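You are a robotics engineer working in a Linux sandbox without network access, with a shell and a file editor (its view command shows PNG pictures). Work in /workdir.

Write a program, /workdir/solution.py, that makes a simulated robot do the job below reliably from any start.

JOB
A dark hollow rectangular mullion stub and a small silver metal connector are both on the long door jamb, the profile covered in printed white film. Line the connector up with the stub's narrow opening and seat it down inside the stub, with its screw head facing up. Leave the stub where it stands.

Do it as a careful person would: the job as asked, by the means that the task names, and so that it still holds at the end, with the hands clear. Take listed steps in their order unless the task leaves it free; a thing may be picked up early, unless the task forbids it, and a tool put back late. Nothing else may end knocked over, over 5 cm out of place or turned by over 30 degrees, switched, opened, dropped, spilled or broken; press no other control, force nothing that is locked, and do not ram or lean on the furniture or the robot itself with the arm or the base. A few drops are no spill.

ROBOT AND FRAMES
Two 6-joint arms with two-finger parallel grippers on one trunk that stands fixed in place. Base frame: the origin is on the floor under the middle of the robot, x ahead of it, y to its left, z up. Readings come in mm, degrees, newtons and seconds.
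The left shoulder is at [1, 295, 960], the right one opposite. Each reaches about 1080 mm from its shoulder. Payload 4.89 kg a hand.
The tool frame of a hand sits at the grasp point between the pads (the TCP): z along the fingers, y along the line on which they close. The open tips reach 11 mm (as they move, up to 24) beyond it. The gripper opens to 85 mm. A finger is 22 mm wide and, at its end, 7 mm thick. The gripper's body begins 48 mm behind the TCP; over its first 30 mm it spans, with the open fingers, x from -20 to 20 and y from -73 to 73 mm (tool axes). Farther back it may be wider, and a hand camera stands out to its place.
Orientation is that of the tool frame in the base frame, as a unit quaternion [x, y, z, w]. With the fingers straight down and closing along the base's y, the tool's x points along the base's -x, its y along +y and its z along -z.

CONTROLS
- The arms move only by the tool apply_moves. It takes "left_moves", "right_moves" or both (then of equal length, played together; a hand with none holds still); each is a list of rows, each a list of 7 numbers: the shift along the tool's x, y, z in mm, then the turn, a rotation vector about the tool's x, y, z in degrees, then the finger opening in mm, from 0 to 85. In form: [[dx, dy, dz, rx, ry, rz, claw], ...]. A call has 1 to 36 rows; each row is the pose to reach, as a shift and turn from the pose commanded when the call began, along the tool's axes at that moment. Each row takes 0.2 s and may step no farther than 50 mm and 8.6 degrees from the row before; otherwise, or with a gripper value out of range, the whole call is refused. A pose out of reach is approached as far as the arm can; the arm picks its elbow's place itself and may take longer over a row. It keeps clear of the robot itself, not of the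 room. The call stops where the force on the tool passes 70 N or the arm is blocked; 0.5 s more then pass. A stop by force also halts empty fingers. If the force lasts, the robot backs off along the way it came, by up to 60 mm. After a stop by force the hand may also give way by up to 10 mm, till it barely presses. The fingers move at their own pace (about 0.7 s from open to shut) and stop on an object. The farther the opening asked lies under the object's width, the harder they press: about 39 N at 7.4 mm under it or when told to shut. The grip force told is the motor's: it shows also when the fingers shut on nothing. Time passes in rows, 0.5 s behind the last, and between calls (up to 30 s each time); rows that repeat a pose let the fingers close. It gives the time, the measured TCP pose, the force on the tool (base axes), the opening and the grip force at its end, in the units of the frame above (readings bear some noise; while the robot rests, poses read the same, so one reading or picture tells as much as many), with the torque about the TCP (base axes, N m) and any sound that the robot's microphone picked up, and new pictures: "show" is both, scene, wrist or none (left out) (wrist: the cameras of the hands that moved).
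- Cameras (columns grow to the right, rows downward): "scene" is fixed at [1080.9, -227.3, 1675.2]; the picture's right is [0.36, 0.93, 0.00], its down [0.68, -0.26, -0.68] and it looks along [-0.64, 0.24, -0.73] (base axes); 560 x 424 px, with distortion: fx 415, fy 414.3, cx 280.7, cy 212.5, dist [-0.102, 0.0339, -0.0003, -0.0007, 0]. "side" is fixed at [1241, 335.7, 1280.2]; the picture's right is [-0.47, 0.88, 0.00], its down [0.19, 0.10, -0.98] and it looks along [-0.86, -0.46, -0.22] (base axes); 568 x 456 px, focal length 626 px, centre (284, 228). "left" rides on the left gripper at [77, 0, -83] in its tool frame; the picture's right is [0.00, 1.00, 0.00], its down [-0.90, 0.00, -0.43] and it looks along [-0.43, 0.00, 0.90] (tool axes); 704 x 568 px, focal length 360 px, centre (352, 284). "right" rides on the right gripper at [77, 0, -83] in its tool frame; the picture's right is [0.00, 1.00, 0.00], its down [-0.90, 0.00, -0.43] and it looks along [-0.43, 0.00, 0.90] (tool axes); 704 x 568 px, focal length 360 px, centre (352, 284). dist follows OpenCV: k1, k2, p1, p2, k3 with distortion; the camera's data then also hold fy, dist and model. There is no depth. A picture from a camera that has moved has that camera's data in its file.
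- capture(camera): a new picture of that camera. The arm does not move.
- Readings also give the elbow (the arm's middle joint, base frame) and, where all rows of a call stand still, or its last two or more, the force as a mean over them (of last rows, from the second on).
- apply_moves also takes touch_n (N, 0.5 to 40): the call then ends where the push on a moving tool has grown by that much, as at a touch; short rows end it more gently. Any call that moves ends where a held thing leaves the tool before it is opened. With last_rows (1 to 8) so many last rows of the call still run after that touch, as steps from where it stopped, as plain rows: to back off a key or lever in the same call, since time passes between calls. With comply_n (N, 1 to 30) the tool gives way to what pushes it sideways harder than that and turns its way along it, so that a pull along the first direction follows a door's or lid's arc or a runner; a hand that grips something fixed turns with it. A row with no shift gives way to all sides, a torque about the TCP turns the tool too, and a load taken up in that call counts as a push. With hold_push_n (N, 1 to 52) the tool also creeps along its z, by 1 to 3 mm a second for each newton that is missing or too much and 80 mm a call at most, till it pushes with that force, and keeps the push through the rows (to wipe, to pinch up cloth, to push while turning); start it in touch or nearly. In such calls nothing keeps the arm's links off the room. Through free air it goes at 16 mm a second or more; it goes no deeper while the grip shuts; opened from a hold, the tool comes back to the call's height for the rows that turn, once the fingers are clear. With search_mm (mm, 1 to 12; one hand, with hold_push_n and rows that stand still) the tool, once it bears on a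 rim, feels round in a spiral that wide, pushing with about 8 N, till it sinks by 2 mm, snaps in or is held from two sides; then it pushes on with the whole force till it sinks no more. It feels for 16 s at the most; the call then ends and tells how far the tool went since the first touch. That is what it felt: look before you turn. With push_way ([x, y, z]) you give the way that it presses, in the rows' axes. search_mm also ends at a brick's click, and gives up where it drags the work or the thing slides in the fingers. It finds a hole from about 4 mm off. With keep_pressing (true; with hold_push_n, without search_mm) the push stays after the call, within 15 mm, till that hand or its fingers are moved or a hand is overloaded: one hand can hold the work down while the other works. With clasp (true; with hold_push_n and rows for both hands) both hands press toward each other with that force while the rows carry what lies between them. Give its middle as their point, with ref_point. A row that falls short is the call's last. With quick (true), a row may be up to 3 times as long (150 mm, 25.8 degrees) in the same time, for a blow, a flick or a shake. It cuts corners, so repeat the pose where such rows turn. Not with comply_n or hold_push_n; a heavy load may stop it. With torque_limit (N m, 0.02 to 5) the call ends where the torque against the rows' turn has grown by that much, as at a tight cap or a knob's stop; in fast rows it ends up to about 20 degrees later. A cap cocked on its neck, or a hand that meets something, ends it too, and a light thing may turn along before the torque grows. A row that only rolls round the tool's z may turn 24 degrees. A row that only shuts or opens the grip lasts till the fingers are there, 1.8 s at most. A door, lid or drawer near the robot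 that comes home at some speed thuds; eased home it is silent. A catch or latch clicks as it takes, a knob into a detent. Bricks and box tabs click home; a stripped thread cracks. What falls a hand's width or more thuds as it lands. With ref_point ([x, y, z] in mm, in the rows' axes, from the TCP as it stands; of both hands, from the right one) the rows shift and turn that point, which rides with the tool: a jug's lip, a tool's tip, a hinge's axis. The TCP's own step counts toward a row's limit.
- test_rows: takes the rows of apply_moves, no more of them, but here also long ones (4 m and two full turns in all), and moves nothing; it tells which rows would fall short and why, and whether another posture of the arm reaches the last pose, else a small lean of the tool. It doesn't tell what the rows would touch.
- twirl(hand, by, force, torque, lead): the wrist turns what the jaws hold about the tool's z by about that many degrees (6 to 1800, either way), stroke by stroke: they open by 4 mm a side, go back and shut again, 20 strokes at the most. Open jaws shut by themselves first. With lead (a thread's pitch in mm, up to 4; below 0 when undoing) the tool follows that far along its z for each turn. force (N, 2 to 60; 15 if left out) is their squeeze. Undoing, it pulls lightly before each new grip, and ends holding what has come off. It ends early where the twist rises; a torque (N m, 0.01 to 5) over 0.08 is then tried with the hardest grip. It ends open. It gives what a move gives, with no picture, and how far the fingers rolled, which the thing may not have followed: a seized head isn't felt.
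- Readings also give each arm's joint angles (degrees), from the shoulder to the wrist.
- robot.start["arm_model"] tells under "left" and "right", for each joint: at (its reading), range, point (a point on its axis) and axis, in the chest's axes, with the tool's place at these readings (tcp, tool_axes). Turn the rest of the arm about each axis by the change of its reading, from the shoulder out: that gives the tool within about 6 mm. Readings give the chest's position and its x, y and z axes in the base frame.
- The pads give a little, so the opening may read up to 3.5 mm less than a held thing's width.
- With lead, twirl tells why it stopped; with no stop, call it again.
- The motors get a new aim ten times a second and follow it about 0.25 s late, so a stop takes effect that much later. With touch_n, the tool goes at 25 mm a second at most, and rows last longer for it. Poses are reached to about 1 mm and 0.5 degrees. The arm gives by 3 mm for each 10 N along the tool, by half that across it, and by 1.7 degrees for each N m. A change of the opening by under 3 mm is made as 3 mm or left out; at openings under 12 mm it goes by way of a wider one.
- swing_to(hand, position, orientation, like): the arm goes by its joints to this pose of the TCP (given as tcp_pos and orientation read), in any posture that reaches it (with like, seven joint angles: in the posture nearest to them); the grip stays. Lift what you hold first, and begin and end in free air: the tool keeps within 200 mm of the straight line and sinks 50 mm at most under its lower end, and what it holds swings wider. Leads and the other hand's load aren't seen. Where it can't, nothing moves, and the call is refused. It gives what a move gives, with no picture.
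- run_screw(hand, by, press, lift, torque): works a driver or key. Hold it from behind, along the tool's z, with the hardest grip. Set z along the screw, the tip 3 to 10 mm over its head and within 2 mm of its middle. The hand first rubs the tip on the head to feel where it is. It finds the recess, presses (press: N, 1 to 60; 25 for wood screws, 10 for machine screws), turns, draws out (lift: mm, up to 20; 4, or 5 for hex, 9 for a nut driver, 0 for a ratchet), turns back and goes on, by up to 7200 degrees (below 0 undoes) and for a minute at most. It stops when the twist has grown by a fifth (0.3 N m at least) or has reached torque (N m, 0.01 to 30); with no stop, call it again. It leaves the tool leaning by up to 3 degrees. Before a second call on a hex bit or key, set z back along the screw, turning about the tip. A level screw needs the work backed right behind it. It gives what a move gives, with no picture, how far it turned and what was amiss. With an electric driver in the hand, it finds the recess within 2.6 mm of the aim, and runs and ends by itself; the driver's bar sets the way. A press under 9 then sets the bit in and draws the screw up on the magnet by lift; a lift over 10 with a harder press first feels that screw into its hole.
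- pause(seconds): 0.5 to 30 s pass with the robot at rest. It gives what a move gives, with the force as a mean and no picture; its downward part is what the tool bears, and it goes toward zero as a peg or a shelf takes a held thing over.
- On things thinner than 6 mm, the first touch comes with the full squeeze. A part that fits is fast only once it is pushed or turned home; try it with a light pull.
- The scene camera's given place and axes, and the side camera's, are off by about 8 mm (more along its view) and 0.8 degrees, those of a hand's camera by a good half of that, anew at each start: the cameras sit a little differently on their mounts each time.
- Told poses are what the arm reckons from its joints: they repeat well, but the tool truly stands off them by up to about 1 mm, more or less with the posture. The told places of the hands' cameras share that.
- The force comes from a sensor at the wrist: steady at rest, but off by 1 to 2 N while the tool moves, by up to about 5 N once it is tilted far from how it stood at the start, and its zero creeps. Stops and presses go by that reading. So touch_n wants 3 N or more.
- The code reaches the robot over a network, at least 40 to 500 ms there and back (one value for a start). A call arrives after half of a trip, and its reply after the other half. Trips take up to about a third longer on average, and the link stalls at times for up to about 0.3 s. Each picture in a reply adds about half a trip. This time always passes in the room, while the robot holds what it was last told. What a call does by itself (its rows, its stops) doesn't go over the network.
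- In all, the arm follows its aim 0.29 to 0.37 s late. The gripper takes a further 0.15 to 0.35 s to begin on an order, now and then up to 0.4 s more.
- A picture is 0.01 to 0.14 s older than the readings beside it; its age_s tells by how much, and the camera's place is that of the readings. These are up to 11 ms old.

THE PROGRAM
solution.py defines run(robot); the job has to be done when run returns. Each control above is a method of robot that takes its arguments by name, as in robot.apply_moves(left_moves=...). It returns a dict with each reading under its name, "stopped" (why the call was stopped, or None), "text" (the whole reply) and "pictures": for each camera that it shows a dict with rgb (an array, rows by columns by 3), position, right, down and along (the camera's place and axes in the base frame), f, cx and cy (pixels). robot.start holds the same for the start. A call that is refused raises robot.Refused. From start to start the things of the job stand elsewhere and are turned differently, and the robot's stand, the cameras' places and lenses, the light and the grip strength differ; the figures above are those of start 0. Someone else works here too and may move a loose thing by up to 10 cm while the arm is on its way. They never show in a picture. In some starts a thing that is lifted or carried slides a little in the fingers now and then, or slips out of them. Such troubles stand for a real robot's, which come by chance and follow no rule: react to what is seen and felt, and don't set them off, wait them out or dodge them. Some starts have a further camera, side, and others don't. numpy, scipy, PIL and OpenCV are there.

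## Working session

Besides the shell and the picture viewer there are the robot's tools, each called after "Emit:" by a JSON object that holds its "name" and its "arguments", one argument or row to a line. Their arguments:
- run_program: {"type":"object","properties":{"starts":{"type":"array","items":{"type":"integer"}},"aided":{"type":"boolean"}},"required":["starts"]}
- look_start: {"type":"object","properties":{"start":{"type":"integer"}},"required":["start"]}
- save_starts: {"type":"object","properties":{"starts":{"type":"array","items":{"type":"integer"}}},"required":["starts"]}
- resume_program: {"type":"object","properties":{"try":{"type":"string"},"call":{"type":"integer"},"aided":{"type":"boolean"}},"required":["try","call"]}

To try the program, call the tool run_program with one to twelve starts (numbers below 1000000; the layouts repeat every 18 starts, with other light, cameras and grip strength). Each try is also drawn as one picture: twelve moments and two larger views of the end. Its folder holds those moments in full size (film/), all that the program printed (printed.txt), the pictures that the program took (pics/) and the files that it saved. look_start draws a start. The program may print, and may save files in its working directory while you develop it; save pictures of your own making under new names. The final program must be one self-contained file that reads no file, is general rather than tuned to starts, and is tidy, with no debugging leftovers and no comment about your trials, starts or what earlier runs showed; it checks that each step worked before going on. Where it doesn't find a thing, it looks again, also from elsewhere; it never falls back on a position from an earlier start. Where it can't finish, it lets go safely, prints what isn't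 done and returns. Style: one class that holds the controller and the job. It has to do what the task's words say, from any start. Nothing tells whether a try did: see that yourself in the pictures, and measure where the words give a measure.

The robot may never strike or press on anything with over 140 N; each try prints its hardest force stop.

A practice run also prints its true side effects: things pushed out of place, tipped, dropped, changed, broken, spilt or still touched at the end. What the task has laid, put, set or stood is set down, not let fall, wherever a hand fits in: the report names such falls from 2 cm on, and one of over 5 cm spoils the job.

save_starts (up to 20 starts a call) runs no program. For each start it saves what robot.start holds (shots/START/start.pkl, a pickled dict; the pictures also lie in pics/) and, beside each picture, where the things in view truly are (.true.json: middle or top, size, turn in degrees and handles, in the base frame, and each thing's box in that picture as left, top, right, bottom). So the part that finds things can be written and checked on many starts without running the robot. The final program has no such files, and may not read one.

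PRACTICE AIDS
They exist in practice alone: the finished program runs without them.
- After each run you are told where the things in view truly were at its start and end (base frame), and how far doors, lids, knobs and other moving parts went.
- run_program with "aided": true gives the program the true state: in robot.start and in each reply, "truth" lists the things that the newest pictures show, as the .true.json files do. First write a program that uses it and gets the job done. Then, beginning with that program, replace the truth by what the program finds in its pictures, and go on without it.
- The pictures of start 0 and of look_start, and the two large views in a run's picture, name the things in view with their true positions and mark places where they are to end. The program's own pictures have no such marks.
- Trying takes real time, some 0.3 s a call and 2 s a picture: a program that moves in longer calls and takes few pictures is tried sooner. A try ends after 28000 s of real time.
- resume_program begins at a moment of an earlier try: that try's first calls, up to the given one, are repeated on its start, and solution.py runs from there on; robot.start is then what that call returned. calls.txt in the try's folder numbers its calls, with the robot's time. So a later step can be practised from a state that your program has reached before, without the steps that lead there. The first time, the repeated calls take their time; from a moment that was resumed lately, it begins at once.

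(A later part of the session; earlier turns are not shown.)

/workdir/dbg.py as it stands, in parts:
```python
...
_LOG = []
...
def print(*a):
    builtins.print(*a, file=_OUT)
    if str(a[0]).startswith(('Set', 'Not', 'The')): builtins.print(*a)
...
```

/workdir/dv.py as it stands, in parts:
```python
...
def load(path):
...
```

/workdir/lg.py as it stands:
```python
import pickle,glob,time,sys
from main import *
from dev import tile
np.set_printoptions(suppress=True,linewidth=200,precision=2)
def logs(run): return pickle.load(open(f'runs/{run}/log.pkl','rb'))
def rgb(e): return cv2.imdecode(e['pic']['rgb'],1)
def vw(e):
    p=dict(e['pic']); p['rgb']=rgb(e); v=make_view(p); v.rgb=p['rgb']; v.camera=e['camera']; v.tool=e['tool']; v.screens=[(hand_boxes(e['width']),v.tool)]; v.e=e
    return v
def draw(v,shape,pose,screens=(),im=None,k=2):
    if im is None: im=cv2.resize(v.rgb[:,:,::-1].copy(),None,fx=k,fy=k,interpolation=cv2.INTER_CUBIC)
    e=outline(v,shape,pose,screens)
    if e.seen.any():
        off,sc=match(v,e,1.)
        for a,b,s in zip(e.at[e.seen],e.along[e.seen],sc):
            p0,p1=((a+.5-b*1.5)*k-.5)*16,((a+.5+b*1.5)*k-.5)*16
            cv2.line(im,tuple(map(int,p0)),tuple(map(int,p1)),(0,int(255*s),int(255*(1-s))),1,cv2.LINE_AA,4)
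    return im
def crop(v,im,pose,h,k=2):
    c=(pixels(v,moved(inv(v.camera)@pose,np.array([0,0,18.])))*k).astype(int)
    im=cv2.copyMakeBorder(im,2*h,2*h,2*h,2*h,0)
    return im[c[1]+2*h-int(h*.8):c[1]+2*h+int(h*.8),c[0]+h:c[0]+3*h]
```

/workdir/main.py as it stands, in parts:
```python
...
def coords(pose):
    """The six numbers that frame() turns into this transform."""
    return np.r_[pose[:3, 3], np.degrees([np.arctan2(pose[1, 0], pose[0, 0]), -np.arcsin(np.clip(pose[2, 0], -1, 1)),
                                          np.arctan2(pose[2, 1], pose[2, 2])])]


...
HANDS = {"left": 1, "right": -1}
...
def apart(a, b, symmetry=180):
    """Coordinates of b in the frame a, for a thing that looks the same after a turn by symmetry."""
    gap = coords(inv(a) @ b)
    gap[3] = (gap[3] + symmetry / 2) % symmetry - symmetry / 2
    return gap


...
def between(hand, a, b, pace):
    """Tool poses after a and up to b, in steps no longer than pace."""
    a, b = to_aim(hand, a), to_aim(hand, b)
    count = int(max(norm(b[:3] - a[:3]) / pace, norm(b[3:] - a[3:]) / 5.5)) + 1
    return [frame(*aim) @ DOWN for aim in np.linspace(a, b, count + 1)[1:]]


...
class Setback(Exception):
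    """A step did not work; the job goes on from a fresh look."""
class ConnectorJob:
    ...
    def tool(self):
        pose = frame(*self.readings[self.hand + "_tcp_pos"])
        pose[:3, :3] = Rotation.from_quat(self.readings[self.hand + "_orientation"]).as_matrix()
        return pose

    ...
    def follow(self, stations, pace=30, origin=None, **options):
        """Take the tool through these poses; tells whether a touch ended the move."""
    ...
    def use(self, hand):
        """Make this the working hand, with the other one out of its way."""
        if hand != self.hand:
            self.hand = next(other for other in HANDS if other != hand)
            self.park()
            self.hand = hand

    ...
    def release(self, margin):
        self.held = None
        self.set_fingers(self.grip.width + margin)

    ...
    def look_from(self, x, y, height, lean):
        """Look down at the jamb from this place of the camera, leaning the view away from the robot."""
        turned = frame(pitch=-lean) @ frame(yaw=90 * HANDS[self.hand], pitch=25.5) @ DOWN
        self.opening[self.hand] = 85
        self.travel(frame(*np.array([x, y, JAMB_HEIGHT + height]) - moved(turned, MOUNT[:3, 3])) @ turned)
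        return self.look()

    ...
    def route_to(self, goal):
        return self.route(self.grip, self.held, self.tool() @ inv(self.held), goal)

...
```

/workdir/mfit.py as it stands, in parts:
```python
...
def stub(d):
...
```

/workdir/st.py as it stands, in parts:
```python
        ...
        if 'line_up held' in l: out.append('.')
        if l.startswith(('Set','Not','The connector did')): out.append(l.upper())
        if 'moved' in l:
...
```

```bash
cd /workdir && python st.py 012
```

```text
start36 q 0.72 0.62 r62/-10 [call 20 stopped: stopped in row 3 (right hand): the held thing left the tool; the commanded pose is now the] SETBACK: THE CONNECTOR SLIPPED OUT OF THE FINGERS. l62/-10 . . OK [-1.1  0.5  1.9 -0.5] t 124.1 cpu 16
start37 q 0.72 0.62 r42/40 r62/0 . . OK [-0.6  0.7 -0.2 -0. ] t 90.6 cpu 11
start38 q 0.82 0.66 r42/25 [call 26 stopped: stopped in row 8 (right hand): the held thing left the tool; the commanded pose is now the] SETBACK: THE CONNECTOR SLIPPED OUT OF THE FINGERS. r62/15 [call 56 stopped: stopped in row 9 (right hand): the held thing left the tool; the commanded pose is now the] SETBACK: THE CONNECTOR SLIPPED OUT OF THE FINGERS. r62/0 SLIDE@line_up [-0.   0.3 -3.3] . [call 85 apply_moves: short mullion stub bore moved [582. -29. 975. 133.   0.] -> [581. -27. 975. 133.   0.]] OK [-1.3  1.2  0.9  0.3] t 169.4 cpu 24
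start39 q 0.78 0.63 r62/20 r62/0 . . OK [-0.5  0.9 -0.5  0.2] t 96.8 cpu 11
start40 q 0.81 0.6 r62/0 [call 20 stopped: stopped in row 3 (right hand): the held thing left the tool; the commanded pose is now the] SETBACK: THE CONNECTOR SLIPPED OUT OF THE FINGERS. l62/0 SLIDE@line_up [-0.   0.4 -4. ] . OK [-1.   0.8  1.3  0.6] t 99.8 cpu 15
start41 q 0.85 0.7 r62/30 r62/0 . . OK [-0.1  0.3 -0.9  0.3] t 100.9 cpu 11
start42 q 0.75 0.61 l62/-15 . . OK [ 0.1 -1.5  1.8 -0.2] t 77.8 cpu 9
start43 q 0.82 0.61 r42/-15 [call 24 stopped: stopped in row 6 (right hand): the held thing left the tool; the commanded pose is now the] SETBACK: THE CONNECTOR SLIPPED OUT OF THE FINGERS. l62/20 SETBACK: THE CONNECTOR SLIPPED OUT OF THE FINGERS. l62/-20 l62/0 . . OK [-0.1 -0.1 -0.6  0.4] t 196.1 cpu 26
start44 q 0.73 0.63 r62/25 r62/5 . . OK [-0.8 -0.4 -0.8  0.2] t 92.5 cpu 10
start45 q 0.76 0.6 r62/-15 . OK [-0.8 -1.1  2.1 -0.2] t 72.1 cpu 9
start46 q 0.68 0.57 r62/0 [call 24 stopped: stopped in row 5 (right hand): the held thing left the tool; the commanded pose is now the] SETBACK: THE CONNECTOR SLIPPED OUT OF THE FINGERS. r42/0 r62/0 . . OK [-0.6 -0.1 -0.3 -0.2] t 156.8 cpu 17
start47 q 0.77 0.69 l62/35 [call 26 stopped: stopped in row 6 (left hand): the held thing left the tool; the commanded pose is now the ] SETBACK: THE CONNECTOR SLIPPED OUT OF THE FINGERS. l62/30 l62/0 SLIDE@line_up [ 0.2 -0.2 -7.9] . OK [-0.4 -0.9 -1.6  0.2] t 147.0 cpu 17
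```

```bash
cd /workdir && for s in 36 38 40 43 46 47; do echo == $s; grep -E "plan|held \[|Setback|left the|connector moved|seated|lowered" runs/012_start$s/dbg.txt | cut -c1-170; done; sed -n 17,28p runs/012_start46/calls.txt; sed -n 17,28p runs/012_start38/calls.txt
```

```text
== 36
seated False [ -92.  -207.1   -0.9  -28.9] stub [600.6  13.1 974.8 107.8] jamb [530.4  -1.4 975.6   0.2]
plan right 62 final [-90. -10.] [600.3  14.2 974.8 107.8] t 32.7
   [call 20 stopped: stopped in row 3 (right hand): the held thing left the tool; the commanded pose is now the]
Setback: the connector slipped out of the fingers.
seated False [ -89.6 -207.2   -1.8  -26.9] stub [602.   15.  975.2 107.4] jamb [529.4   1.5 976.8  -0.2]
plan left 62 final [-90. -10.] [601.7  16.2 975.2 107.4] t 83.8
   10 carry held [-0.1  0.5 -0.4  0.   0.2  0.1] err [ 2.  -1.5  0.4 -0.   0.4  0.2]
   11 line_up held [-0.1  0.7 -2.3 -0.1  0.2 -0.6] err [ 0.8 -1.1  0.8 -0.6 -0.1 -0.9]
   12 line_up held [-0.1  0.6 -2.3 -0.1  0.1 -0.7] err [ 0.5 -0.6  0.  -0.  -0.3  0. ]
lowered True [-0.2  0.3  0.9 -0.2  0.1  0.2] [-0.3, -0.1, 0.8] t 110.7
seated True [-1.1  0.5  1.9 -0.5] stub [601.8  15.3 974.9 107.2] jamb [529.4   1.5 976.8  -0.2]
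The connector is seated in the stub, screw head up.
== 38
seated False [-204.4 -247.2    2.4   39.6] stub [581.7 -28.6 975.8 133. ] jamb [529.4  -0.3 976.5   0.4]
plan right 42 fetch [ 0. 25.] [769.4   1.5 976.5 172.6] t 38.6
   5 carry held [ 0.1 -0.1  1.  -0.2  0.1  0.1] err [ 0.4 -0.9 -0.1  0.2  0.1 -0.3]
   [call 26 stopped: stopped in row 8 (right hand): the held thing left the tool; the commanded pose is now the]
Setback: the connector slipped out of the fingers.
seated False [-150.4 -201.6   -1.8   40.2] stub [582.  -28.9 975.3 132.6] jamb [529.4  -0.3 976.5   0.4]
plan right 62 final [90. 15.] [581.2 -28.  975.3 132.6] t 98.2
   11 carry held [ 0.2 -0.1  1.1 -0.2  0.  -0. ] err [ 0.9 -0.2  0.3 -0.4 -0.3 -0.1]
   [call 56 stopped: stopped in row 9 (right hand): the held thing left the tool; the commanded pose is now the]
Setback: the connector slipped out of the fingers.
seated False [-100.4 -126.3    0.3   20.3] stub [581.4 -28.7 975.7 133. ] jamb [524.3  -1.8 975.9   0.5]
plan right 62 final [-90.  -0.] [580.6 -27.8 975.7 133. ] t 138.5
   17 carry held [ 0.   0.2  0.7 -0.1 -0.2 -0.2] err [ 0.5 -0.1  0.7  0.5  0.1 -0.4]
   18 line_up held [-0.   0.3 -3.3  0.2 -0.  -0.2] err [ 0.4  0.   1.6  0.3 -0.1  0.4]
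lowered True [ 0.  -0.1  0.1  0.2  0.1 -0.2] [0.6, -0.4, 0.9] t 157.2
seated True [-1.3  1.2  0.9  0.3] stub [580.6 -27.3 975.7 133.3] jamb [524.3  -1.8 975.9   0.5]
The connector is seated in the stub, screw head up.
== 40
seated False [-148.   -28.6    1.8   43. ] stub [591.2   9.3 974.7 154.6] jamb [536.9  -0.6 976.3   0.2]
plan right 62 final [-90.  -0.] [590.1   9.8 974.7 -25.4] t 27.3
   [call 20 stopped: stopped in row 3 (right hand): the held thing left the tool; the commanded pose is now the]
Setback: the connector slipped out of the fingers.
seated False [-147.8  -29.6    1.5   43.4] stub [591.1   9.2 974.8 154.6] jamb [536.9  -0.6 976.3   0.2]
plan left 62 final [90. -0.] [590.    9.7 974.8 -25.4] t 68.1
   10 carry held [-0.1  1.   0.6  0.   0.1  0.5] err [-0.2  0.3 -0.2 -0.  -0.2  0.2]
   11 line_up held [-0.   0.4 -4.   0.1  0.   0. ] err [-0.5  0.2  0.2  0.2  0.1 -0.2]
lowered True [ 0.5  0.2  0.5  0.1 -0.1  0.2] [-0.1, 0.4, 0.1] t 87.1
seated True [-1.   0.8  1.3  0.6] stub [590.3   9.8 975.2 154.6] jamb [536.9  -0.6 976.3   0.2]
The connector is seated in the stub, screw head up.
== 43
seated False [  27.7 -153.3    0.1  -61.8] stub [746.6 -52.4 974.7  84.2] jamb [528.5 -50.1 973.6   0. ]
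plan right 42 fetch [  0. -15.] [648.5 -50.1 973.6  22.4] t 33.1
   5 carry held [ 0.   0.   0.3  0.1  0.6 -0. ] err [ 0.3  0.  -0.1 -0.2  0.5  0. ]
   [call 24 stopped: stopped in row 6 (right hand): the held thing left the tool; the commanded pose is now the]
Setback: the connector slipped out of the fingers.
seated False [  22.8 -112.8   -0.2  -59.7] stub [746.8 -52.2 975.5  84. ] jamb [515.8 -50.1 975.1   0. ]
plan left 62 fetch [90. 20.] [655.8 -50.1 975.1  24.3] t 79.1
   [call 48 apply_moves: mullion connector moved [ 861.  -39.  990. -156.    0.] -> [ 863.  -38.  990. -156.    0.]]
Setback: the connector slipped out of the fingers.
seated False [  24.6 -114.4   -0.8  -60.4] stub [746.3 -52.7 974.9  84.2] jamb [514.9 -50.7 973.8   0.1]
plan left 62 fetch [-90. -20.] [654.9 -50.5 973.8  23.8] t 134.9
   16 carry held [-0.1 -0.5 -1.5 -0.1 -0.  -0.1] err [ 0.5  0.6  1.4  0.1  0.  -0.2]
lowered True [ 0.6 -0.7  5.8 -0.2  0.  -0.2] [0.0, -0.7, -0.3] t 153.1
   [call 77 apply_moves: mullion connector moved [ 656.  -50.  991. -156.    2.] -> [ 656.  -50.  990. -156.    0.]]
seated False [ -8.1  91.1  -2.9 -60.3] stub [746.2 -53.1 976.6  84.1] jamb [514.9 -50.7 973.8   0.1]
plan left 62 final [-90.  -0.] [746.3 -51.9 976.6  84.1] t 160.6
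   19 carry held [-0.1  0.4 -0.  -0.  -0.  -0.2] err [ 0.2  0.9  1.5 -0.3 -0.2 -0.3]
   20 line_up held [-0.1  0.7  0.2 -0.1 -0.  -0.1] err [-0.   0.1  1.5 -0.2 -0.1  0.1]
   21 line_up held [-0.1  0.7  0.2 -0.1 -0.  -0.1] err [ 0.3 -0.4  1.9  0.3 -0.1  0.1]
lowered True [ 0.4 -0.2 -0.1  0.1 -0.  -0.2] [0.0, -0.5, 0.9] t 183.0
seated True [-0.1 -0.1 -0.6  0.4] stub [746.7 -52.5 976.6  84.1] jamb [514.9 -50.7 973.8   0.1]
The connector is seated in the stub, screw head up.
== 46
seated False [-87.8  80.9   0.  -55. ] stub [ 633.   -31.9  975.  -145.8] jamb [528.8 -50.  976.2  -0.2]
plan right 62 final [-90.  -0.] [ 632.   -32.6  975.  -145.8] t 31.9
   5 carry held [ 0.  -1.  -0.3  0.   0.  -0.5] err [-0.3 -0.4 -0.  -0.4  0.2 -0.2]
   [call 24 stopped: stopped in row 5 (right hand): the held thing left the tool; the commanded pose is now the]
Setback: the connector slipped out of the fingers.
seated False [-77.8  71.5   0.9 -47.8] stub [ 633.1  -33.1  974.7 -145.7] jamb [512.3 -51.3 975.9  -0.1]
plan right 42 fetch [ 0. -0.] [752.3 -51.5 975.9 166.5] t 91.0
   11 carry held [ 0.1 -0.   0.9 -0.2 -0.2  0. ] err [ 0.1 -0.5 -0.  -0.7  0.  -0.3]
lowered True [-0.9  0.2 -0.4 -0.1  0.2 -0. ] [-0.7, -0.2, 0.2] t 104.7
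seated False [-89.1  83.8   2.  -47.6] stub [ 632.6  -31.5  974.  -145.8] jamb [512.3 -51.3 975.9  -0.1]
plan right 62 final [90. -0.] [ 631.6  -32.2  974.  -145.8] t 122.7
   14 carry held [-0.  -0.6  0.2  0.1 -0.1  0.4] err [ 0.2 -0.4 -0.1  0.2 -0.   0.6]
   15 line_up held [ 0.  -0.4 -0.   0.1 -0.1  0.3] err [-0.7 -0.8  0.3  0.2 -0.2 -0.3]
   16 line_up held [-0.1 -0.4 -0.   0.1  0.   0.2] err [-0.1 -1.2  0.2 -0.2  0.5  0. ]
lowered True [ 0.2 -0.2 -0.4 -0.2 -0.   0.1] [-0.4, 0.7, 0.5] t 144.0
seated True [-0.6 -0.1 -0.3 -0.2] stub [ 632.4  -33.2  975.  -146.1] jamb [512.3 -51.3 975.9  -0.1]
The connector is seated in the stub, screw head up.
== 47
seated False [ 270.  -275.3    0.1  -12.4] stub [588.6  37.8 976.2  46.8] jamb [530.6  50.6 975.4  -0. ]
plan left 62 fetch [90. 35.] [790.6  50.4 975.4  34.4] t 40.4
   5 carry held [-0.2  0.2  0.5 -0.2 -0.   0.4] err [-0.6 -1.3 -0.9 -0.4  0.4  0.5]
   [call 26 stopped: stopped in row 6 (left hand): the held thing left the tool; the commanded pose is now the ]
Setback: the connector slipped out of the fingers.
seated False [ 245.1 -255.9    0.7  -13.8] stub [588.4  37.5 975.9  46.6] jamb [527.7  49.7 975.   -0.2]
plan left 62 fetch [90. 30.] [787.7  48.9 975.   32.8] t 80.9
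   11 carry held [-0.2 -0.4  1.  -0.2 -0.   0.5] err [-0.5 -1.3  0.2  0.3  0.1  0.3]
lowered True [-0.  -0.5  5.8  0.1 -0.2  0.1] [0.8, 2.1, 2.4] t 97.6
   [call 51 apply_moves: mullion connector moved [ 788.   48.  991. -147.    3.] -> [ 788.   48.  990. -147.    0.]]
seated False [ 144.  -137.    -0.9  -13.8] stub [588.4  37.5 975.9  46.6] jamb [527.7  49.7 975.   -0.2]
plan left 62 final [-90.  -0.] [589.2  38.4 975.9  46.6] t 113.5
   14 carry held [ 0.1 -0.3  0.4 -0.  -0.1 -0.3] err [-0.6 -0.3  0.7 -0.1  0.2 -0.3]
   15 line_up held [ 0.2 -0.2 -7.9 -0.1 -0.1  0.2] err [-0.9 -0.1  0.5 -0.6 -0.1  0.6]
lowered True [-0.2 -1.1 -0.2  0.2  0.1 -0.4] [-0.6, 0.0, 0.9] t 134.2
seated True [-0.4 -0.9 -1.6  0.2] stub [587.8  38.1 975.4  46.6] jamb [527.7  49.7 975.   -0.2]
The connector is seated in the stub, screw head up.
17 35.6 s apply_moves
18 36.7 s pause
19 36.8 s capture
20 39.5 s apply_moves
21 41.4 s apply_moves
22 42.5 s pause
23 42.6 s capture
24 44.3 s apply_moves
25 45.8 s apply_moves
26 46.7 s apply_moves
27 51.4 s apply_moves
28 52.5 s apply_moves
17 38.7 s capture
18 40.4 s apply_moves
19 42.3 s apply_moves
20 43.4 s pause
21 43.5 s capture
22 46.1 s apply_moves
23 47.4 s apply_moves
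24 48.5 s pause
25 48.6 s capture
26 51.0 s apply_moves
27 52.5 s apply_moves
28 54.3 s apply_moves
```

```bash
cd /workdir && export OMP_NUM_THREADS=1 && cat > mv.py <<'E'
from lg import *
LAY=pickle.load(open('lay.pkl','rb')); n=0
for run in sorted(sum((glob.glob(f'runs/{p}*') for p in sys.argv[1:]),[])):
    try: L=logs(run[5:])
    except Exception: continue
    st=int(run.split('start')[1]); b,c,_=LAY[st%18]; n+=1; first=True
    for e in L:
        t=e['truth']
        if e['held'] is not None or e['tag']=='pick': first=False
        if 'stub' in t and norm(t['stub'][:2,3]-b[:2])>4: print(run,e['tag'],'stub',coords(t['stub'])[:4],b); break
        if first and 'conn' in t and norm(t['conn'][:2,3]-c[:2])>3: print(run,e['tag'],'conn',coords(t['conn'])[:4],c); break
print(n)
E
python mv.py 009 01
```

```text
runs/010_start23 pick stub [588. -34. 975. -97.] [600.0, -36.0, -106.0]
37
```

Emit:
{"name": "run_program", "arguments": {
  "starts": [58,61,63,64,68,76,79,81,82,86,60,66],
  "aided": true
}}

```text
start 58: the program ran to its end; ended at 68 s after 38 calls; force stops 0; side effects: none; picture: runs/013_start58/film.png
truly, at the start (base frame, mm): mullion connector middle [736.0, -28.0, 990.0], turned 17.0 degrees; short mullion stub bore top [591.0, 9.0, 975.0], turned 154.0 degrees; short mullion stub middle [587.0, 11.0, 997.0], turned 154.0 degrees; jamb end channel middle [524.0, -2.0, 959.0], slid to 7.0 (shut 0.0, open 20.0); first connector screw middle [736.0, -28.0, 1004.0], turned to 1800.0 degrees (shut 0.0, open 1800.0); first connector near cheek middle [742.0, -46.0, 992.0], slid to 3.2 (shut 0.0, open 3.0); first connector far cheek middle [730.0, -10.0, 992.0], slid to 3.2 (shut 0.0, open 3.0); driver bit middle [533.0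, -377.0, 810.0], turned 4.0 degrees; driver bit middle [533.0, -388.0, 810.0], turned 4.0 degrees
truly, at the end (base frame, mm): mullion connector middle [590.0, 10.0, 990.0], turned -25.0 degrees; short mullion stub bore top [590.0, 9.0, 975.0], turned 154.0 degrees
truly, parts that move: jamb end channel slides from 0 (shut) to 20 (open) mm: 7 at the start, 7 to 7 on the way, 7 at the end; first connector screw turns from 0 (shut) to 1800 (open) degrees: 1800 at the start, 1800 to 1800 on the way, 1800 at the end; first connector near cheek slides from 0 (shut) to 3 (open) mm: 3.2 at the start, 3.2 to 3.2 on the way, 3.2 at the end; first connector far cheek slides from 0 (shut) to 3 (open) mm: 3.2 at the start, 3.2 to 3.2 on the way, 3.2 at the end; first connector screw shank slides from 0 (shut) to 4 (open) mm: 4 at the start, 4 to 4 on the way, 4 at the end
The connector is seated in the stub, screw head up.

start 61: the program ran to its end; ended at 116 s after 55 calls; force stops 0; side effects: none; picture: runs/013_start61/film.png
truly, at the start (base frame, mm): mullion connector middle [902.0, -39.0, 990.0], turned -157.0 degrees; short mullion stub bore top [747.0, -52.0, 975.0], turned 84.0 degrees; jamb end channel middle [524.0, -52.0, 959.0], slid to 7.0 (shut 0.0, open 20.0); short mullion stub middle [747.0, -48.0, 997.0], turned 84.0 degrees
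truly, at the end (base frame, mm): mullion connector middle [746.0, -52.0, 990.0], turned -96.0 degrees; short mullion stub bore top [747.0, -52.0, 975.0], turned 84.0 degrees
truly, parts that move: jamb end channel slides from 0 (shut) to 20 (open) mm: 7 at the start, 7 to 7 on the way, 7 at the end; first connector screw turns from 0 (shut) to 1800 (open) degrees: 1800 at the start, 1800 to 1800 on the way, 1800 at the end; first connector near cheek slides from 0 (shut) to 3 (open) mm: 3.2 at the start, 3.2 to 3.2 on the way, 3.2 at the end; first connector far cheek slides from 0 (shut) to 3 (open) mm: 3.2 at the start, 3.2 to 3.2 on the way, 3.2 at the end; first connector screw shank slides from 0 (shut) to 4 (open) mm: 4 at the start, 4 to 4 on the way, 4 at the end
The connector is seated in the stub, screw head up.

start 63: the program ran to its end; ended at 69 s after 37 calls; force stops 0; side effects: none; picture: runs/013_start63/film.png
truly, at the start (base frame, mm): mullion connector middle [878.0, -36.0, 990.0], turned -27.0 degrees; short mullion stub bore top [737.0, -34.0, 975.0], turned -75.0 degrees; jamb end channel middle [524.0, -52.0, 959.0], slid to 7.0 (shut 0.0, open 20.0); short mullion stub middle [738.0, -38.0, 997.0], turned -75.0 degrees
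truly, at the end (base frame, mm): mullion connector middle [738.0, -35.0, 990.0], turned -75.0 degrees; short mullion stub bore top [737.0, -34.0, 975.0], turned -75.0 degrees
truly, parts that move: jamb end channel slides from 0 (shut) to 20 (open) mm: 7 at the start, 7 to 7 on the way, 7 at the end; first connector near cheek slides from 0 (shut) to 3 (open) mm: 3.2 at the start, 3.2 to 3.2 on the way, 3.2 at the end; first connector screw turns from 0 (shut) to 1800 (open) degrees: 1800 at the start, 1800 to 1800 on the way, 1800 at the end; first connector far cheek slides from 0 (shut) to 3 (open) mm: 3.2 at the start, 3.2 to 3.2 on the way, 3.2 at the end; first connector screw shank slides from 0 (shut) to 4 (open) mm: 4 at the start, 4 to 4 on the way, 4 at the end
The connector is seated in the stub, screw head up.

start 64: the program ran to its end; ended at 69 s after 36 calls; force stops 0; side effects: none; picture: runs/013_start64/film.png
truly, at the start (base frame, mm): mullion connector middle [751.0, -49.0, 990.0], turned -21.0 degrees; short mullion stub bore top [633.0, -32.0, 975.0], turned -146.0 degrees; jamb end channel middle [524.0, -52.0, 959.0], slid to 7.0 (shut 0.0, open 20.0); short mullion stub middle [630.0, -34.0, 997.0], turned -146.0 degrees; first connector near cheek middle [744.0, -67.0, 992.0], slid to 3.2 (shut 0.0, open 3.0); first connector screw middle [751.0, -49.0, 1004.0], turned to 1800.0 degrees (shut 0.0, open 1800.0); first connector far cheek middle [758.0, -32.0, 992.0], slid to 3.2 (shut 0.0, open 3.0); driver bit middle [533.0, -427.0, 810.0], turned 4.0 degrees; short black offcut middle [584.0, -422.0, 812.0], turned 16.0 degrees; driver bit middle [533.0, -438.0, 810.0], turned 4.0 degrees
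truly, at the end (base frame, mm): mullion connector middle [633.0, -32.0, 990.0], turned 34.0 degrees; short mullion stub bore top [633.0, -32.0, 975.0], turned -146.0 degrees
truly, parts that move: jamb end channel slides from 0 (shut) to 20 (open) mm: 7 at the start, 7 to 7 on the way, 7 at the end; first connector near cheek slides from 0 (shut) to 3 (open) mm: 3.2 at the start, 3.2 to 3.2 on the way, 3.2 at the end; first connector screw turns from 0 (shut) to 1800 (open) degrees: 1800 at the start, 1800 to 1800 on the way, 1800 at the end; first connector far cheek slides from 0 (shut) to 3 (open) mm: 3.2 at the start, 3.2 to 3.2 on the way, 3.2 at the end
The connector is seated in the stub, screw head up.

start 68: the program ran to its end; ended at 114 s after 56 calls; force stops 0; side effects: none; picture: runs/013_start68/film.png
truly, at the start (base frame, mm): mullion connector middle [960.0, 79.0, 990.0], turned -83.0 degrees; short mullion stub bore top [840.0, 59.0, 975.0], turned -156.0 degrees; jamb end channel middle [524.0, 48.0, 959.0], slid to 7.0 (shut 0.0, open 20.0)
truly, at the end (base frame, mm): mullion connector middle [839.0, 59.0, 990.0], turned 24.0 degrees; short mullion stub bore top [839.0, 59.0, 975.0], turned -156.0 degrees
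truly, parts that move: jamb end channel slides from 0 (shut) to 20 (open) mm: 7 at the start, 7 to 7 on the way, 7 at the end; first connector near cheek slides from 0 (shut) to 3 (open) mm: 3.2 at the start, 3.2 to 3.2 on the way, 3.2 at the end; first connector screw turns from 0 (shut) to 1800 (open) degrees: 1800 at the start, 1800 to 1800 on the way, 1800 at the end; first connector far cheek slides from 0 (shut) to 3 (open) mm: 3.2 at the start, 3.2 to 3.2 on the way, 3.2 at the end
The connector is seated in the stub, screw head up.

start 76: the program ran to its end; ended at 63 s after 37 calls; force stops 0; side effects: none; picture: runs/013_start76/film.png
truly, at the start (base frame, mm): mullion connector middle [736.0, -28.0, 990.0], turned 17.0 degrees; short mullion stub bore top [591.0, 9.0, 975.0], turned 155.0 degrees; jamb end channel middle [524.0, -2.0, 959.0], slid to 7.0 (shut 0.0, open 20.0); short mullion stub middle [587.0, 11.0, 997.0], turned 155.0 degrees
truly, at the end (base frame, mm): mullion connector middle [589.0, 10.0, 990.0], turned -26.0 degrees; short mullion stub bore top [590.0, 10.0, 975.0], turned 154.0 degrees
truly, parts that move: jamb end channel slides from 0 (shut) to 20 (open) mm: 7 at the start, 7 to 7 on the way, 7 at the end; first connector screw turns from 0 (shut) to 1800 (open) degrees: 1800 at the start, 1800 to 1800 on the way, 1800 at the end; first connector far cheek slides from 0 (shut) to 3 (open) mm: 3.2 at the start, 3.2 to 3.2 on the way, 3.2 at the end; first connector near cheek slides from 0 (shut) to 3 (open) mm: 3.2 at the start, 3.2 to 3.2 on the way, 3.2 at the end
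The connector is seated in the stub, screw head up.

start 79: the program ran to its end; ended at 96 s after 55 calls; force stops 0; side effects: none; picture: runs/013_start79/film.png
truly, at the start (base frame, mm): mullion connector middle [902.0, -39.0, 990.0], turned -157.0 degrees; short mullion stub bore top [747.0, -52.0, 975.0], turned 84.0 degrees; jamb end channel middle [524.0, -52.0, 959.0], slid to 7.0 (shut 0.0, open 20.0); short mullion stub middle [747.0, -48.0, 997.0], turned 84.0 degrees
truly, at the end (base frame, mm): mullion connector middle [746.0, -51.0, 990.0], turned -96.0 degrees; short mullion stub bore top [747.0, -51.0, 975.0], turned 84.0 degrees
truly, parts that move: jamb end channel slides from 0 (shut) to 20 (open) mm: 7 at the start, 7 to 7 on the way, 7 at the end; first connector screw turns from 0 (shut) to 1800 (open) degrees: 1800 at the start, 1800 to 1800 on the way, 1800 at the end; first connector near cheek slides from 0 (shut) to 3 (open) mm: 3.2 at the start, 3.2 to 3.2 on the way, 3.2 at the end; first connector far cheek slides from 0 (shut) to 3 (open) mm: 3.2 at the start, 3.2 to 3.2 on the way, 3.2 at the end; first connector screw shank slides from 0 (shut) to 4 (open) mm: 4 at the start, 4 to 4 on the way, 4 at the end
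The connector is seated in the stub, screw head up.

start 81: the program ran to its end; ended at 126 s after 63 calls; force stops 0; side effects: none; picture: runs/013_start81/film.png
truly, at the start (base frame, mm): mullion connector middle [878.0, -36.0, 990.0], turned -27.0 degrees; short mullion stub bore top [737.0, -34.0, 975.0], turned -75.0 degrees; jamb end channel middle [524.0, -52.0, 959.0], slid to 7.0 (shut 0.0, open 20.0); short mullion stub middle [738.0, -38.0, 997.0], turned -75.0 degrees; first connector near cheek middle [870.0, -53.0, 992.0], slid to 3.2 (shut 0.0, open 3.0); first connector screw middle [878.0, -36.0, 1004.0], turned to 1800.0 degrees (shut 0.0, open 1800.0); driver bit middle [533.0, -427.0, 810.0], turned 4.0 degrees; short black offcut middle [584.0, -422.0, 812.0], turned 16.0 degrees
truly, at the end (base frame, mm): mullion connector middle [737.0, -36.0, 990.0], turned 105.0 degrees; short mullion stub bore top [737.0, -34.0, 975.0], turned -75.0 degrees
truly, parts that move: jamb end channel slides from 0 (shut) to 20 (open) mm: 7 at the start, 7 to 7 on the way, 7 at the end; first connector near cheek slides from 0 (shut) to 3 (open) mm: 3.2 at the start, 3.2 to 3.2 on the way, 3.2 at the end; first connector screw turns from 0 (shut) to 1800 (open) degrees: 1800 at the start, 1800 to 1800 on the way, 1800 at the end; first connector far cheek slides from 0 (shut) to 3 (open) mm: 3.2 at the start, 3.2 to 3.2 on the way, 3.2 at the end; first connector screw shank slides from 0 (shut) to 4 (open) mm: 4 at the start, 4 to 4 on the way, 4 at the end
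Setback: the connector slipped out of the fingers.
The connector is seated in the stub, screw head up.

start 82: the program ran to its end; ended at 65 s after 36 calls; force stops 0; side effects: none; picture: runs/013_start82/film.png
truly, at the start (base frame, mm): mullion connector middle [751.0, -49.0, 990.0], turned -21.0 degrees; short mullion stub bore top [633.0, -32.0, 975.0], turned -146.0 degrees; jamb end channel middle [524.0, -52.0, 959.0], slid to 7.0 (shut 0.0, open 20.0); short mullion stub middle [630.0, -34.0, 997.0], turned -146.0 degrees; first connector near cheek middle [744.0, -67.0, 992.0], slid to 3.2 (shut 0.0, open 3.0); first connector screw middle [751.0, -49.0, 1004.0], turned to 1800.0 degrees (shut 0.0, open 1800.0); first connector far cheek middle [758.0, -32.0, 992.0], slid to 3.2 (shut 0.0, open 3.0); driver bit middle [533.0, -427.0, 810.0], turned 4.0 degrees; short black offcut middle [584.0, -422.0, 812.0], turned 16.0 degrees; driver bit middle [533.0, -438.0, 810.0], turned 4.0 degrees
truly, at the end (base frame, mm): mullion connector middle [632.0, -32.0, 990.0], turned 34.0 degrees; short mullion stub bore top [633.0, -32.0, 975.0], turned -146.0 degrees
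truly, parts that move: jamb end channel slides from 0 (shut) to 20 (open) mm: 7 at the start, 7 to 7 on the way, 7 at the end; first connector near cheek slides from 0 (shut) to 3 (open) mm: 3.2 at the start, 3.2 to 3.2 on the way, 3.2 at the end; first connector screw turns from 0 (shut) to 1800 (open) degrees: 1800 at the start, 1800 to 1800 on the way, 1800 at the end; first connector far cheek slides from 0 (shut) to 3 (open) mm: 3.2 at the start, 3.2 to 3.2 on the way, 3.2 at the end; first connector screw shank slides from 0 (shut) to 4 (open) mm: 4 at the start, 4 to 4 on the way, 4 at the end
The connector is seated in the stub, screw head up.

start 86: the program ran to its end; ended at 180 s after 81 calls; force stops 0; side effects: none; picture: runs/013_start86/film.png
truly, at the start (base frame, mm): mullion connector middle [960.0, 79.0, 990.0], turned -83.0 degrees; short mullion stub bore top [840.0, 59.0, 975.0], turned -156.0 degrees; jamb end channel middle [524.0, 48.0, 959.0], slid to 7.0 (shut 0.0, open 20.0); short mullion stub middle [836.0, 58.0, 997.0], turned -156.0 degrees
truly, at the end (base frame, mm): mullion connector middle [839.0, 59.0, 990.0], turned 24.0 degrees; short mullion stub bore top [839.0, 59.0, 975.0], turned -156.0 degrees
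truly, parts that move: jamb end channel slides from 0 (shut) to 20 (open) mm: 7 at the start, 7 to 7 on the way, 7 at the end; first connector near cheek slides from 0 (shut) to 3 (open) mm: 3.2 at the start, 3.2 to 3.2 on the way, 3.2 at the end; first connector screw turns from 0 (shut) to 1800 (open) degrees: 1800 at the start, 1800 to 1800 on the way, 1800 at the end; first connector far cheek slides from 0 (shut) to 3 (open) mm: 3.2 at the start, 3.2 to 3.2 on the way, 3.2 at the end; first connector screw shank slides from 0 (shut) to 4 (open) mm: 4 at the start, 4 to 4 on the way, 4 at the end
Setback: the connector slipped out of the fingers.
The connector is seated in the stub, screw head up.

start 60: the program ran to its end; ended at 92 s after 53 calls; force stops 0; side effects: none; picture: runs/013_start60/film.png
truly, at the start (base frame, mm): mullion connector middle [905.0, 41.0, 990.0], turned -116.0 degrees; short mullion stub bore top [698.0, 61.0, 975.0], turned -73.0 degrees; jamb end channel middle [524.0, 48.0, 959.0], slid to 7.0 (shut 0.0, open 20.0); short mullion stub middle [699.0, 57.0, 997.0], turned -73.0 degrees
truly, at the end (base frame, mm): mullion connector middle [698.0, 59.0, 990.0], turned -73.0 degrees; short mullion stub bore top [698.0, 61.0, 975.0], turned -73.0 degrees
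truly, parts that move: jamb end channel slides from 0 (shut) to 20 (open) mm: 7 at the start, 7 to 7 on the way, 7 at the end; first connector near cheek slides from 0 (shut) to 3 (open) mm: 3.2 at the start, 3.2 to 3.2 on the way, 3.2 at the end; first connector screw turns from 0 (shut) to 1800 (open) degrees: 1800 at the start, 1800 to 1800 on the way, 1800 at the end; first connector far cheek slides from 0 (shut) to 3 (open) mm: 3.2 at the start, 3.2 to 3.2 on the way, 3.2 at the end; first connector screw shank slides from 0 (shut) to 4 (open) mm: 4 at the start, 4 to 4 on the way, 4 at the end
The connector is seated in the stub, screw head up.

start 66: the program ran to its end; ended at 77 s after 37 calls; force stops 0; side effects: none; picture: runs/013_start66/film.png
truly, at the start (base frame, mm): mullion connector middle [759.0, -12.0, 990.0], turned -84.0 degrees; short mullion stub bore top [544.0, 23.0, 975.0], turned -91.0 degrees; short mullion stub middle [544.0, 19.0, 997.0], turned -91.0 degrees; jamb end channel middle [524.0, -2.0, 959.0], slid to 7.0 (shut 0.0, open 20.0); first connector near cheek middle [741.0, -14.0, 992.0], slid to 3.2 (shut 0.0, open 3.0); first connector screw middle [759.0, -12.0, 1004.0], turned to 1800.0 degrees (shut 0.0, open 1800.0)
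truly, at the end (base frame, mm): mullion connector middle [545.0, 21.0, 990.0], turned -91.0 degrees; short mullion stub bore top [544.0, 22.0, 975.0], turned -91.0 degrees
truly, parts that move: jamb end channel slides from 0 (shut) to 20 (open) mm: 7 at the start, 7 to 7 on the way, 7 at the end; first connector near cheek slides from 0 (shut) to 3 (open) mm: 3.2 at the start, 3.2 to 3.2 on the way, 3.2 at the end; first connector screw turns from 0 (shut) to 1800 (open) degrees: 1800 at the start, 1800 to 1800 on the way, 1800 at the end; first connector far cheek slides from 0 (shut) to 3 (open) mm: 3.2 at the start, 3.2 to 3.2 on the way, 3.2 at the end; first connector screw shank slides from 0 (shut) to 4 (open) mm: 4 at the start, 4 to 4 on the way, 4 at the end
The connector is seated in the stub, screw head up.
```

```bash
cd /workdir && sed -i 's/if .stopped. in l and .as much as. not in l: out.append(l.strip())/if "stopped" in l and "as much as" not in l: out.append("row%d"%nums(l)[1] if "left the tool" in l else l.strip())/; s/out.append(l.upper())/out.append("SLIP" if "slipped" in l else l.upper())/' st.py && python st.py 013; python mv.py 013
```

```text
start58 q 0.79 0.65 r62/0 . . OK [-1.   1.1  1.8  0.8] t 67.5 cpu 9
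start60 q 0.76 0.7 l62/-20 l62/-5 . . OK [ 0.6  0.   0.1 -0.2] t 91.8 cpu 11
start61 q 0.76 0.53 r42/-15 r62/0 . . OK [-1.   0.2  1.  -0.3] t 116.3 cpu 11
start63 q 0.76 0.57 r62/-15 . . OK [-0.1  0.4  0.9  0.1] t 69.1 cpu 9
start64 q 0.71 0.67 r62/0 . . OK [-0.5  0.5 -0.8 -0.1] t 68.8 cpu 10
start66 q 0.78 0.66 r62/0 . . OK [-0.1  0.9 -0.5 -0.4] t 76.8 cpu 10
start68 q 0.63 0.68 l62/30 l62/10 . OK [-0.4 -0.1 -1.1 -0.2] t 113.9 cpu 11
start76 q 0.8 0.65 r62/0 . . OK [-0.6  0.4 -0.7 -0.1] t 62.8 cpu 9
start79 q 0.82 0.6 r42/-15 r62/0 . . OK [-0.8  0.8 -0.6 -0.1] t 95.7 cpu 10
start81 q 0.75 0.63 r62/-15 row7 SLIP r62/10 . OK [ 0.5 -0.3 -1.3 -0.2] t 125.8 cpu 18
start82 q 0.74 0.7 r62/0 . . OK [-0.8  0.1 -0.9  0. ] t 64.8 cpu 9
start86 q 0.55 0.6 l62/30 l62/10 row3 SLIP l62/-10 . . OK [-0.5 -0.3  1.4 -0.3] t 180.2 cpu 21
12
```

```bash
cd /workdir && cat > drop.py <<'E'

# ---- practice only: let go near / over the stub
_rng = np.random.default_rng()
_carry = ConnectorJob.carry
_state = dict(done=False)
def _dropping(self, goal):
    if _state['done'] or norm(goal[:2, 3] - self.stub[:2, 3]) > 5:
        return _carry(self, goal)
    _state['done'] = True
    way = self.route_to(goal); self.follow(way[:1], 10)
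    way = [t for a, b in zip(way, way[1:]) for t in between(self.hand, a, b, 3)]
    d = _rng.uniform(*DROP_RANGE)
    k = next(i for i, t in enumerate(way) if norm((t @ inv(self.held))[:2, 3] - goal[:2, 3]) < d)
    self.follow(way[max(k % 6, 0):k + 1:6], 22)
    print('Set free at', apart(self.stub, self.tool() @ inv(self.held))[:4])
    self.release(6)
    self.robot.pause(seconds=1)
    raise Setback('practice drop')
ConnectorJob.carry = _dropping
_sv = ConnectorJob.survey
def _survey(self):
    if _state['done'] and STOP_AFTER:
        self.use(self.hand)
        for y, h in ((35 * HANDS[self.hand], 260), (35 * HANDS[self.hand], 170)):
            for x in (self.stub[0, 3] - 30, self.stub[0, 3] + 70): self.look_from(x, y, h, 0)
        _LOG[-1]['all'] = self.robot.fresh
        c = self.robot.fresh.get('mullion connector'); print('Set', c and {k: c[k] for k in c if k in ('centre', 'yaw', 'tilt')})
        raise KeyboardInterrupt
    _sv(self)
ConnectorJob.survey = _survey
_run = run
def run(robot):
    try: _run(robot)
    except KeyboardInterrupt: pass
E
(cat main.py dbg.py; echo "DROP_RANGE=(6,75); STOP_AFTER=True"; cat drop.py) > solution.py; python -c "import solution"
```

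```text
(no output)
```

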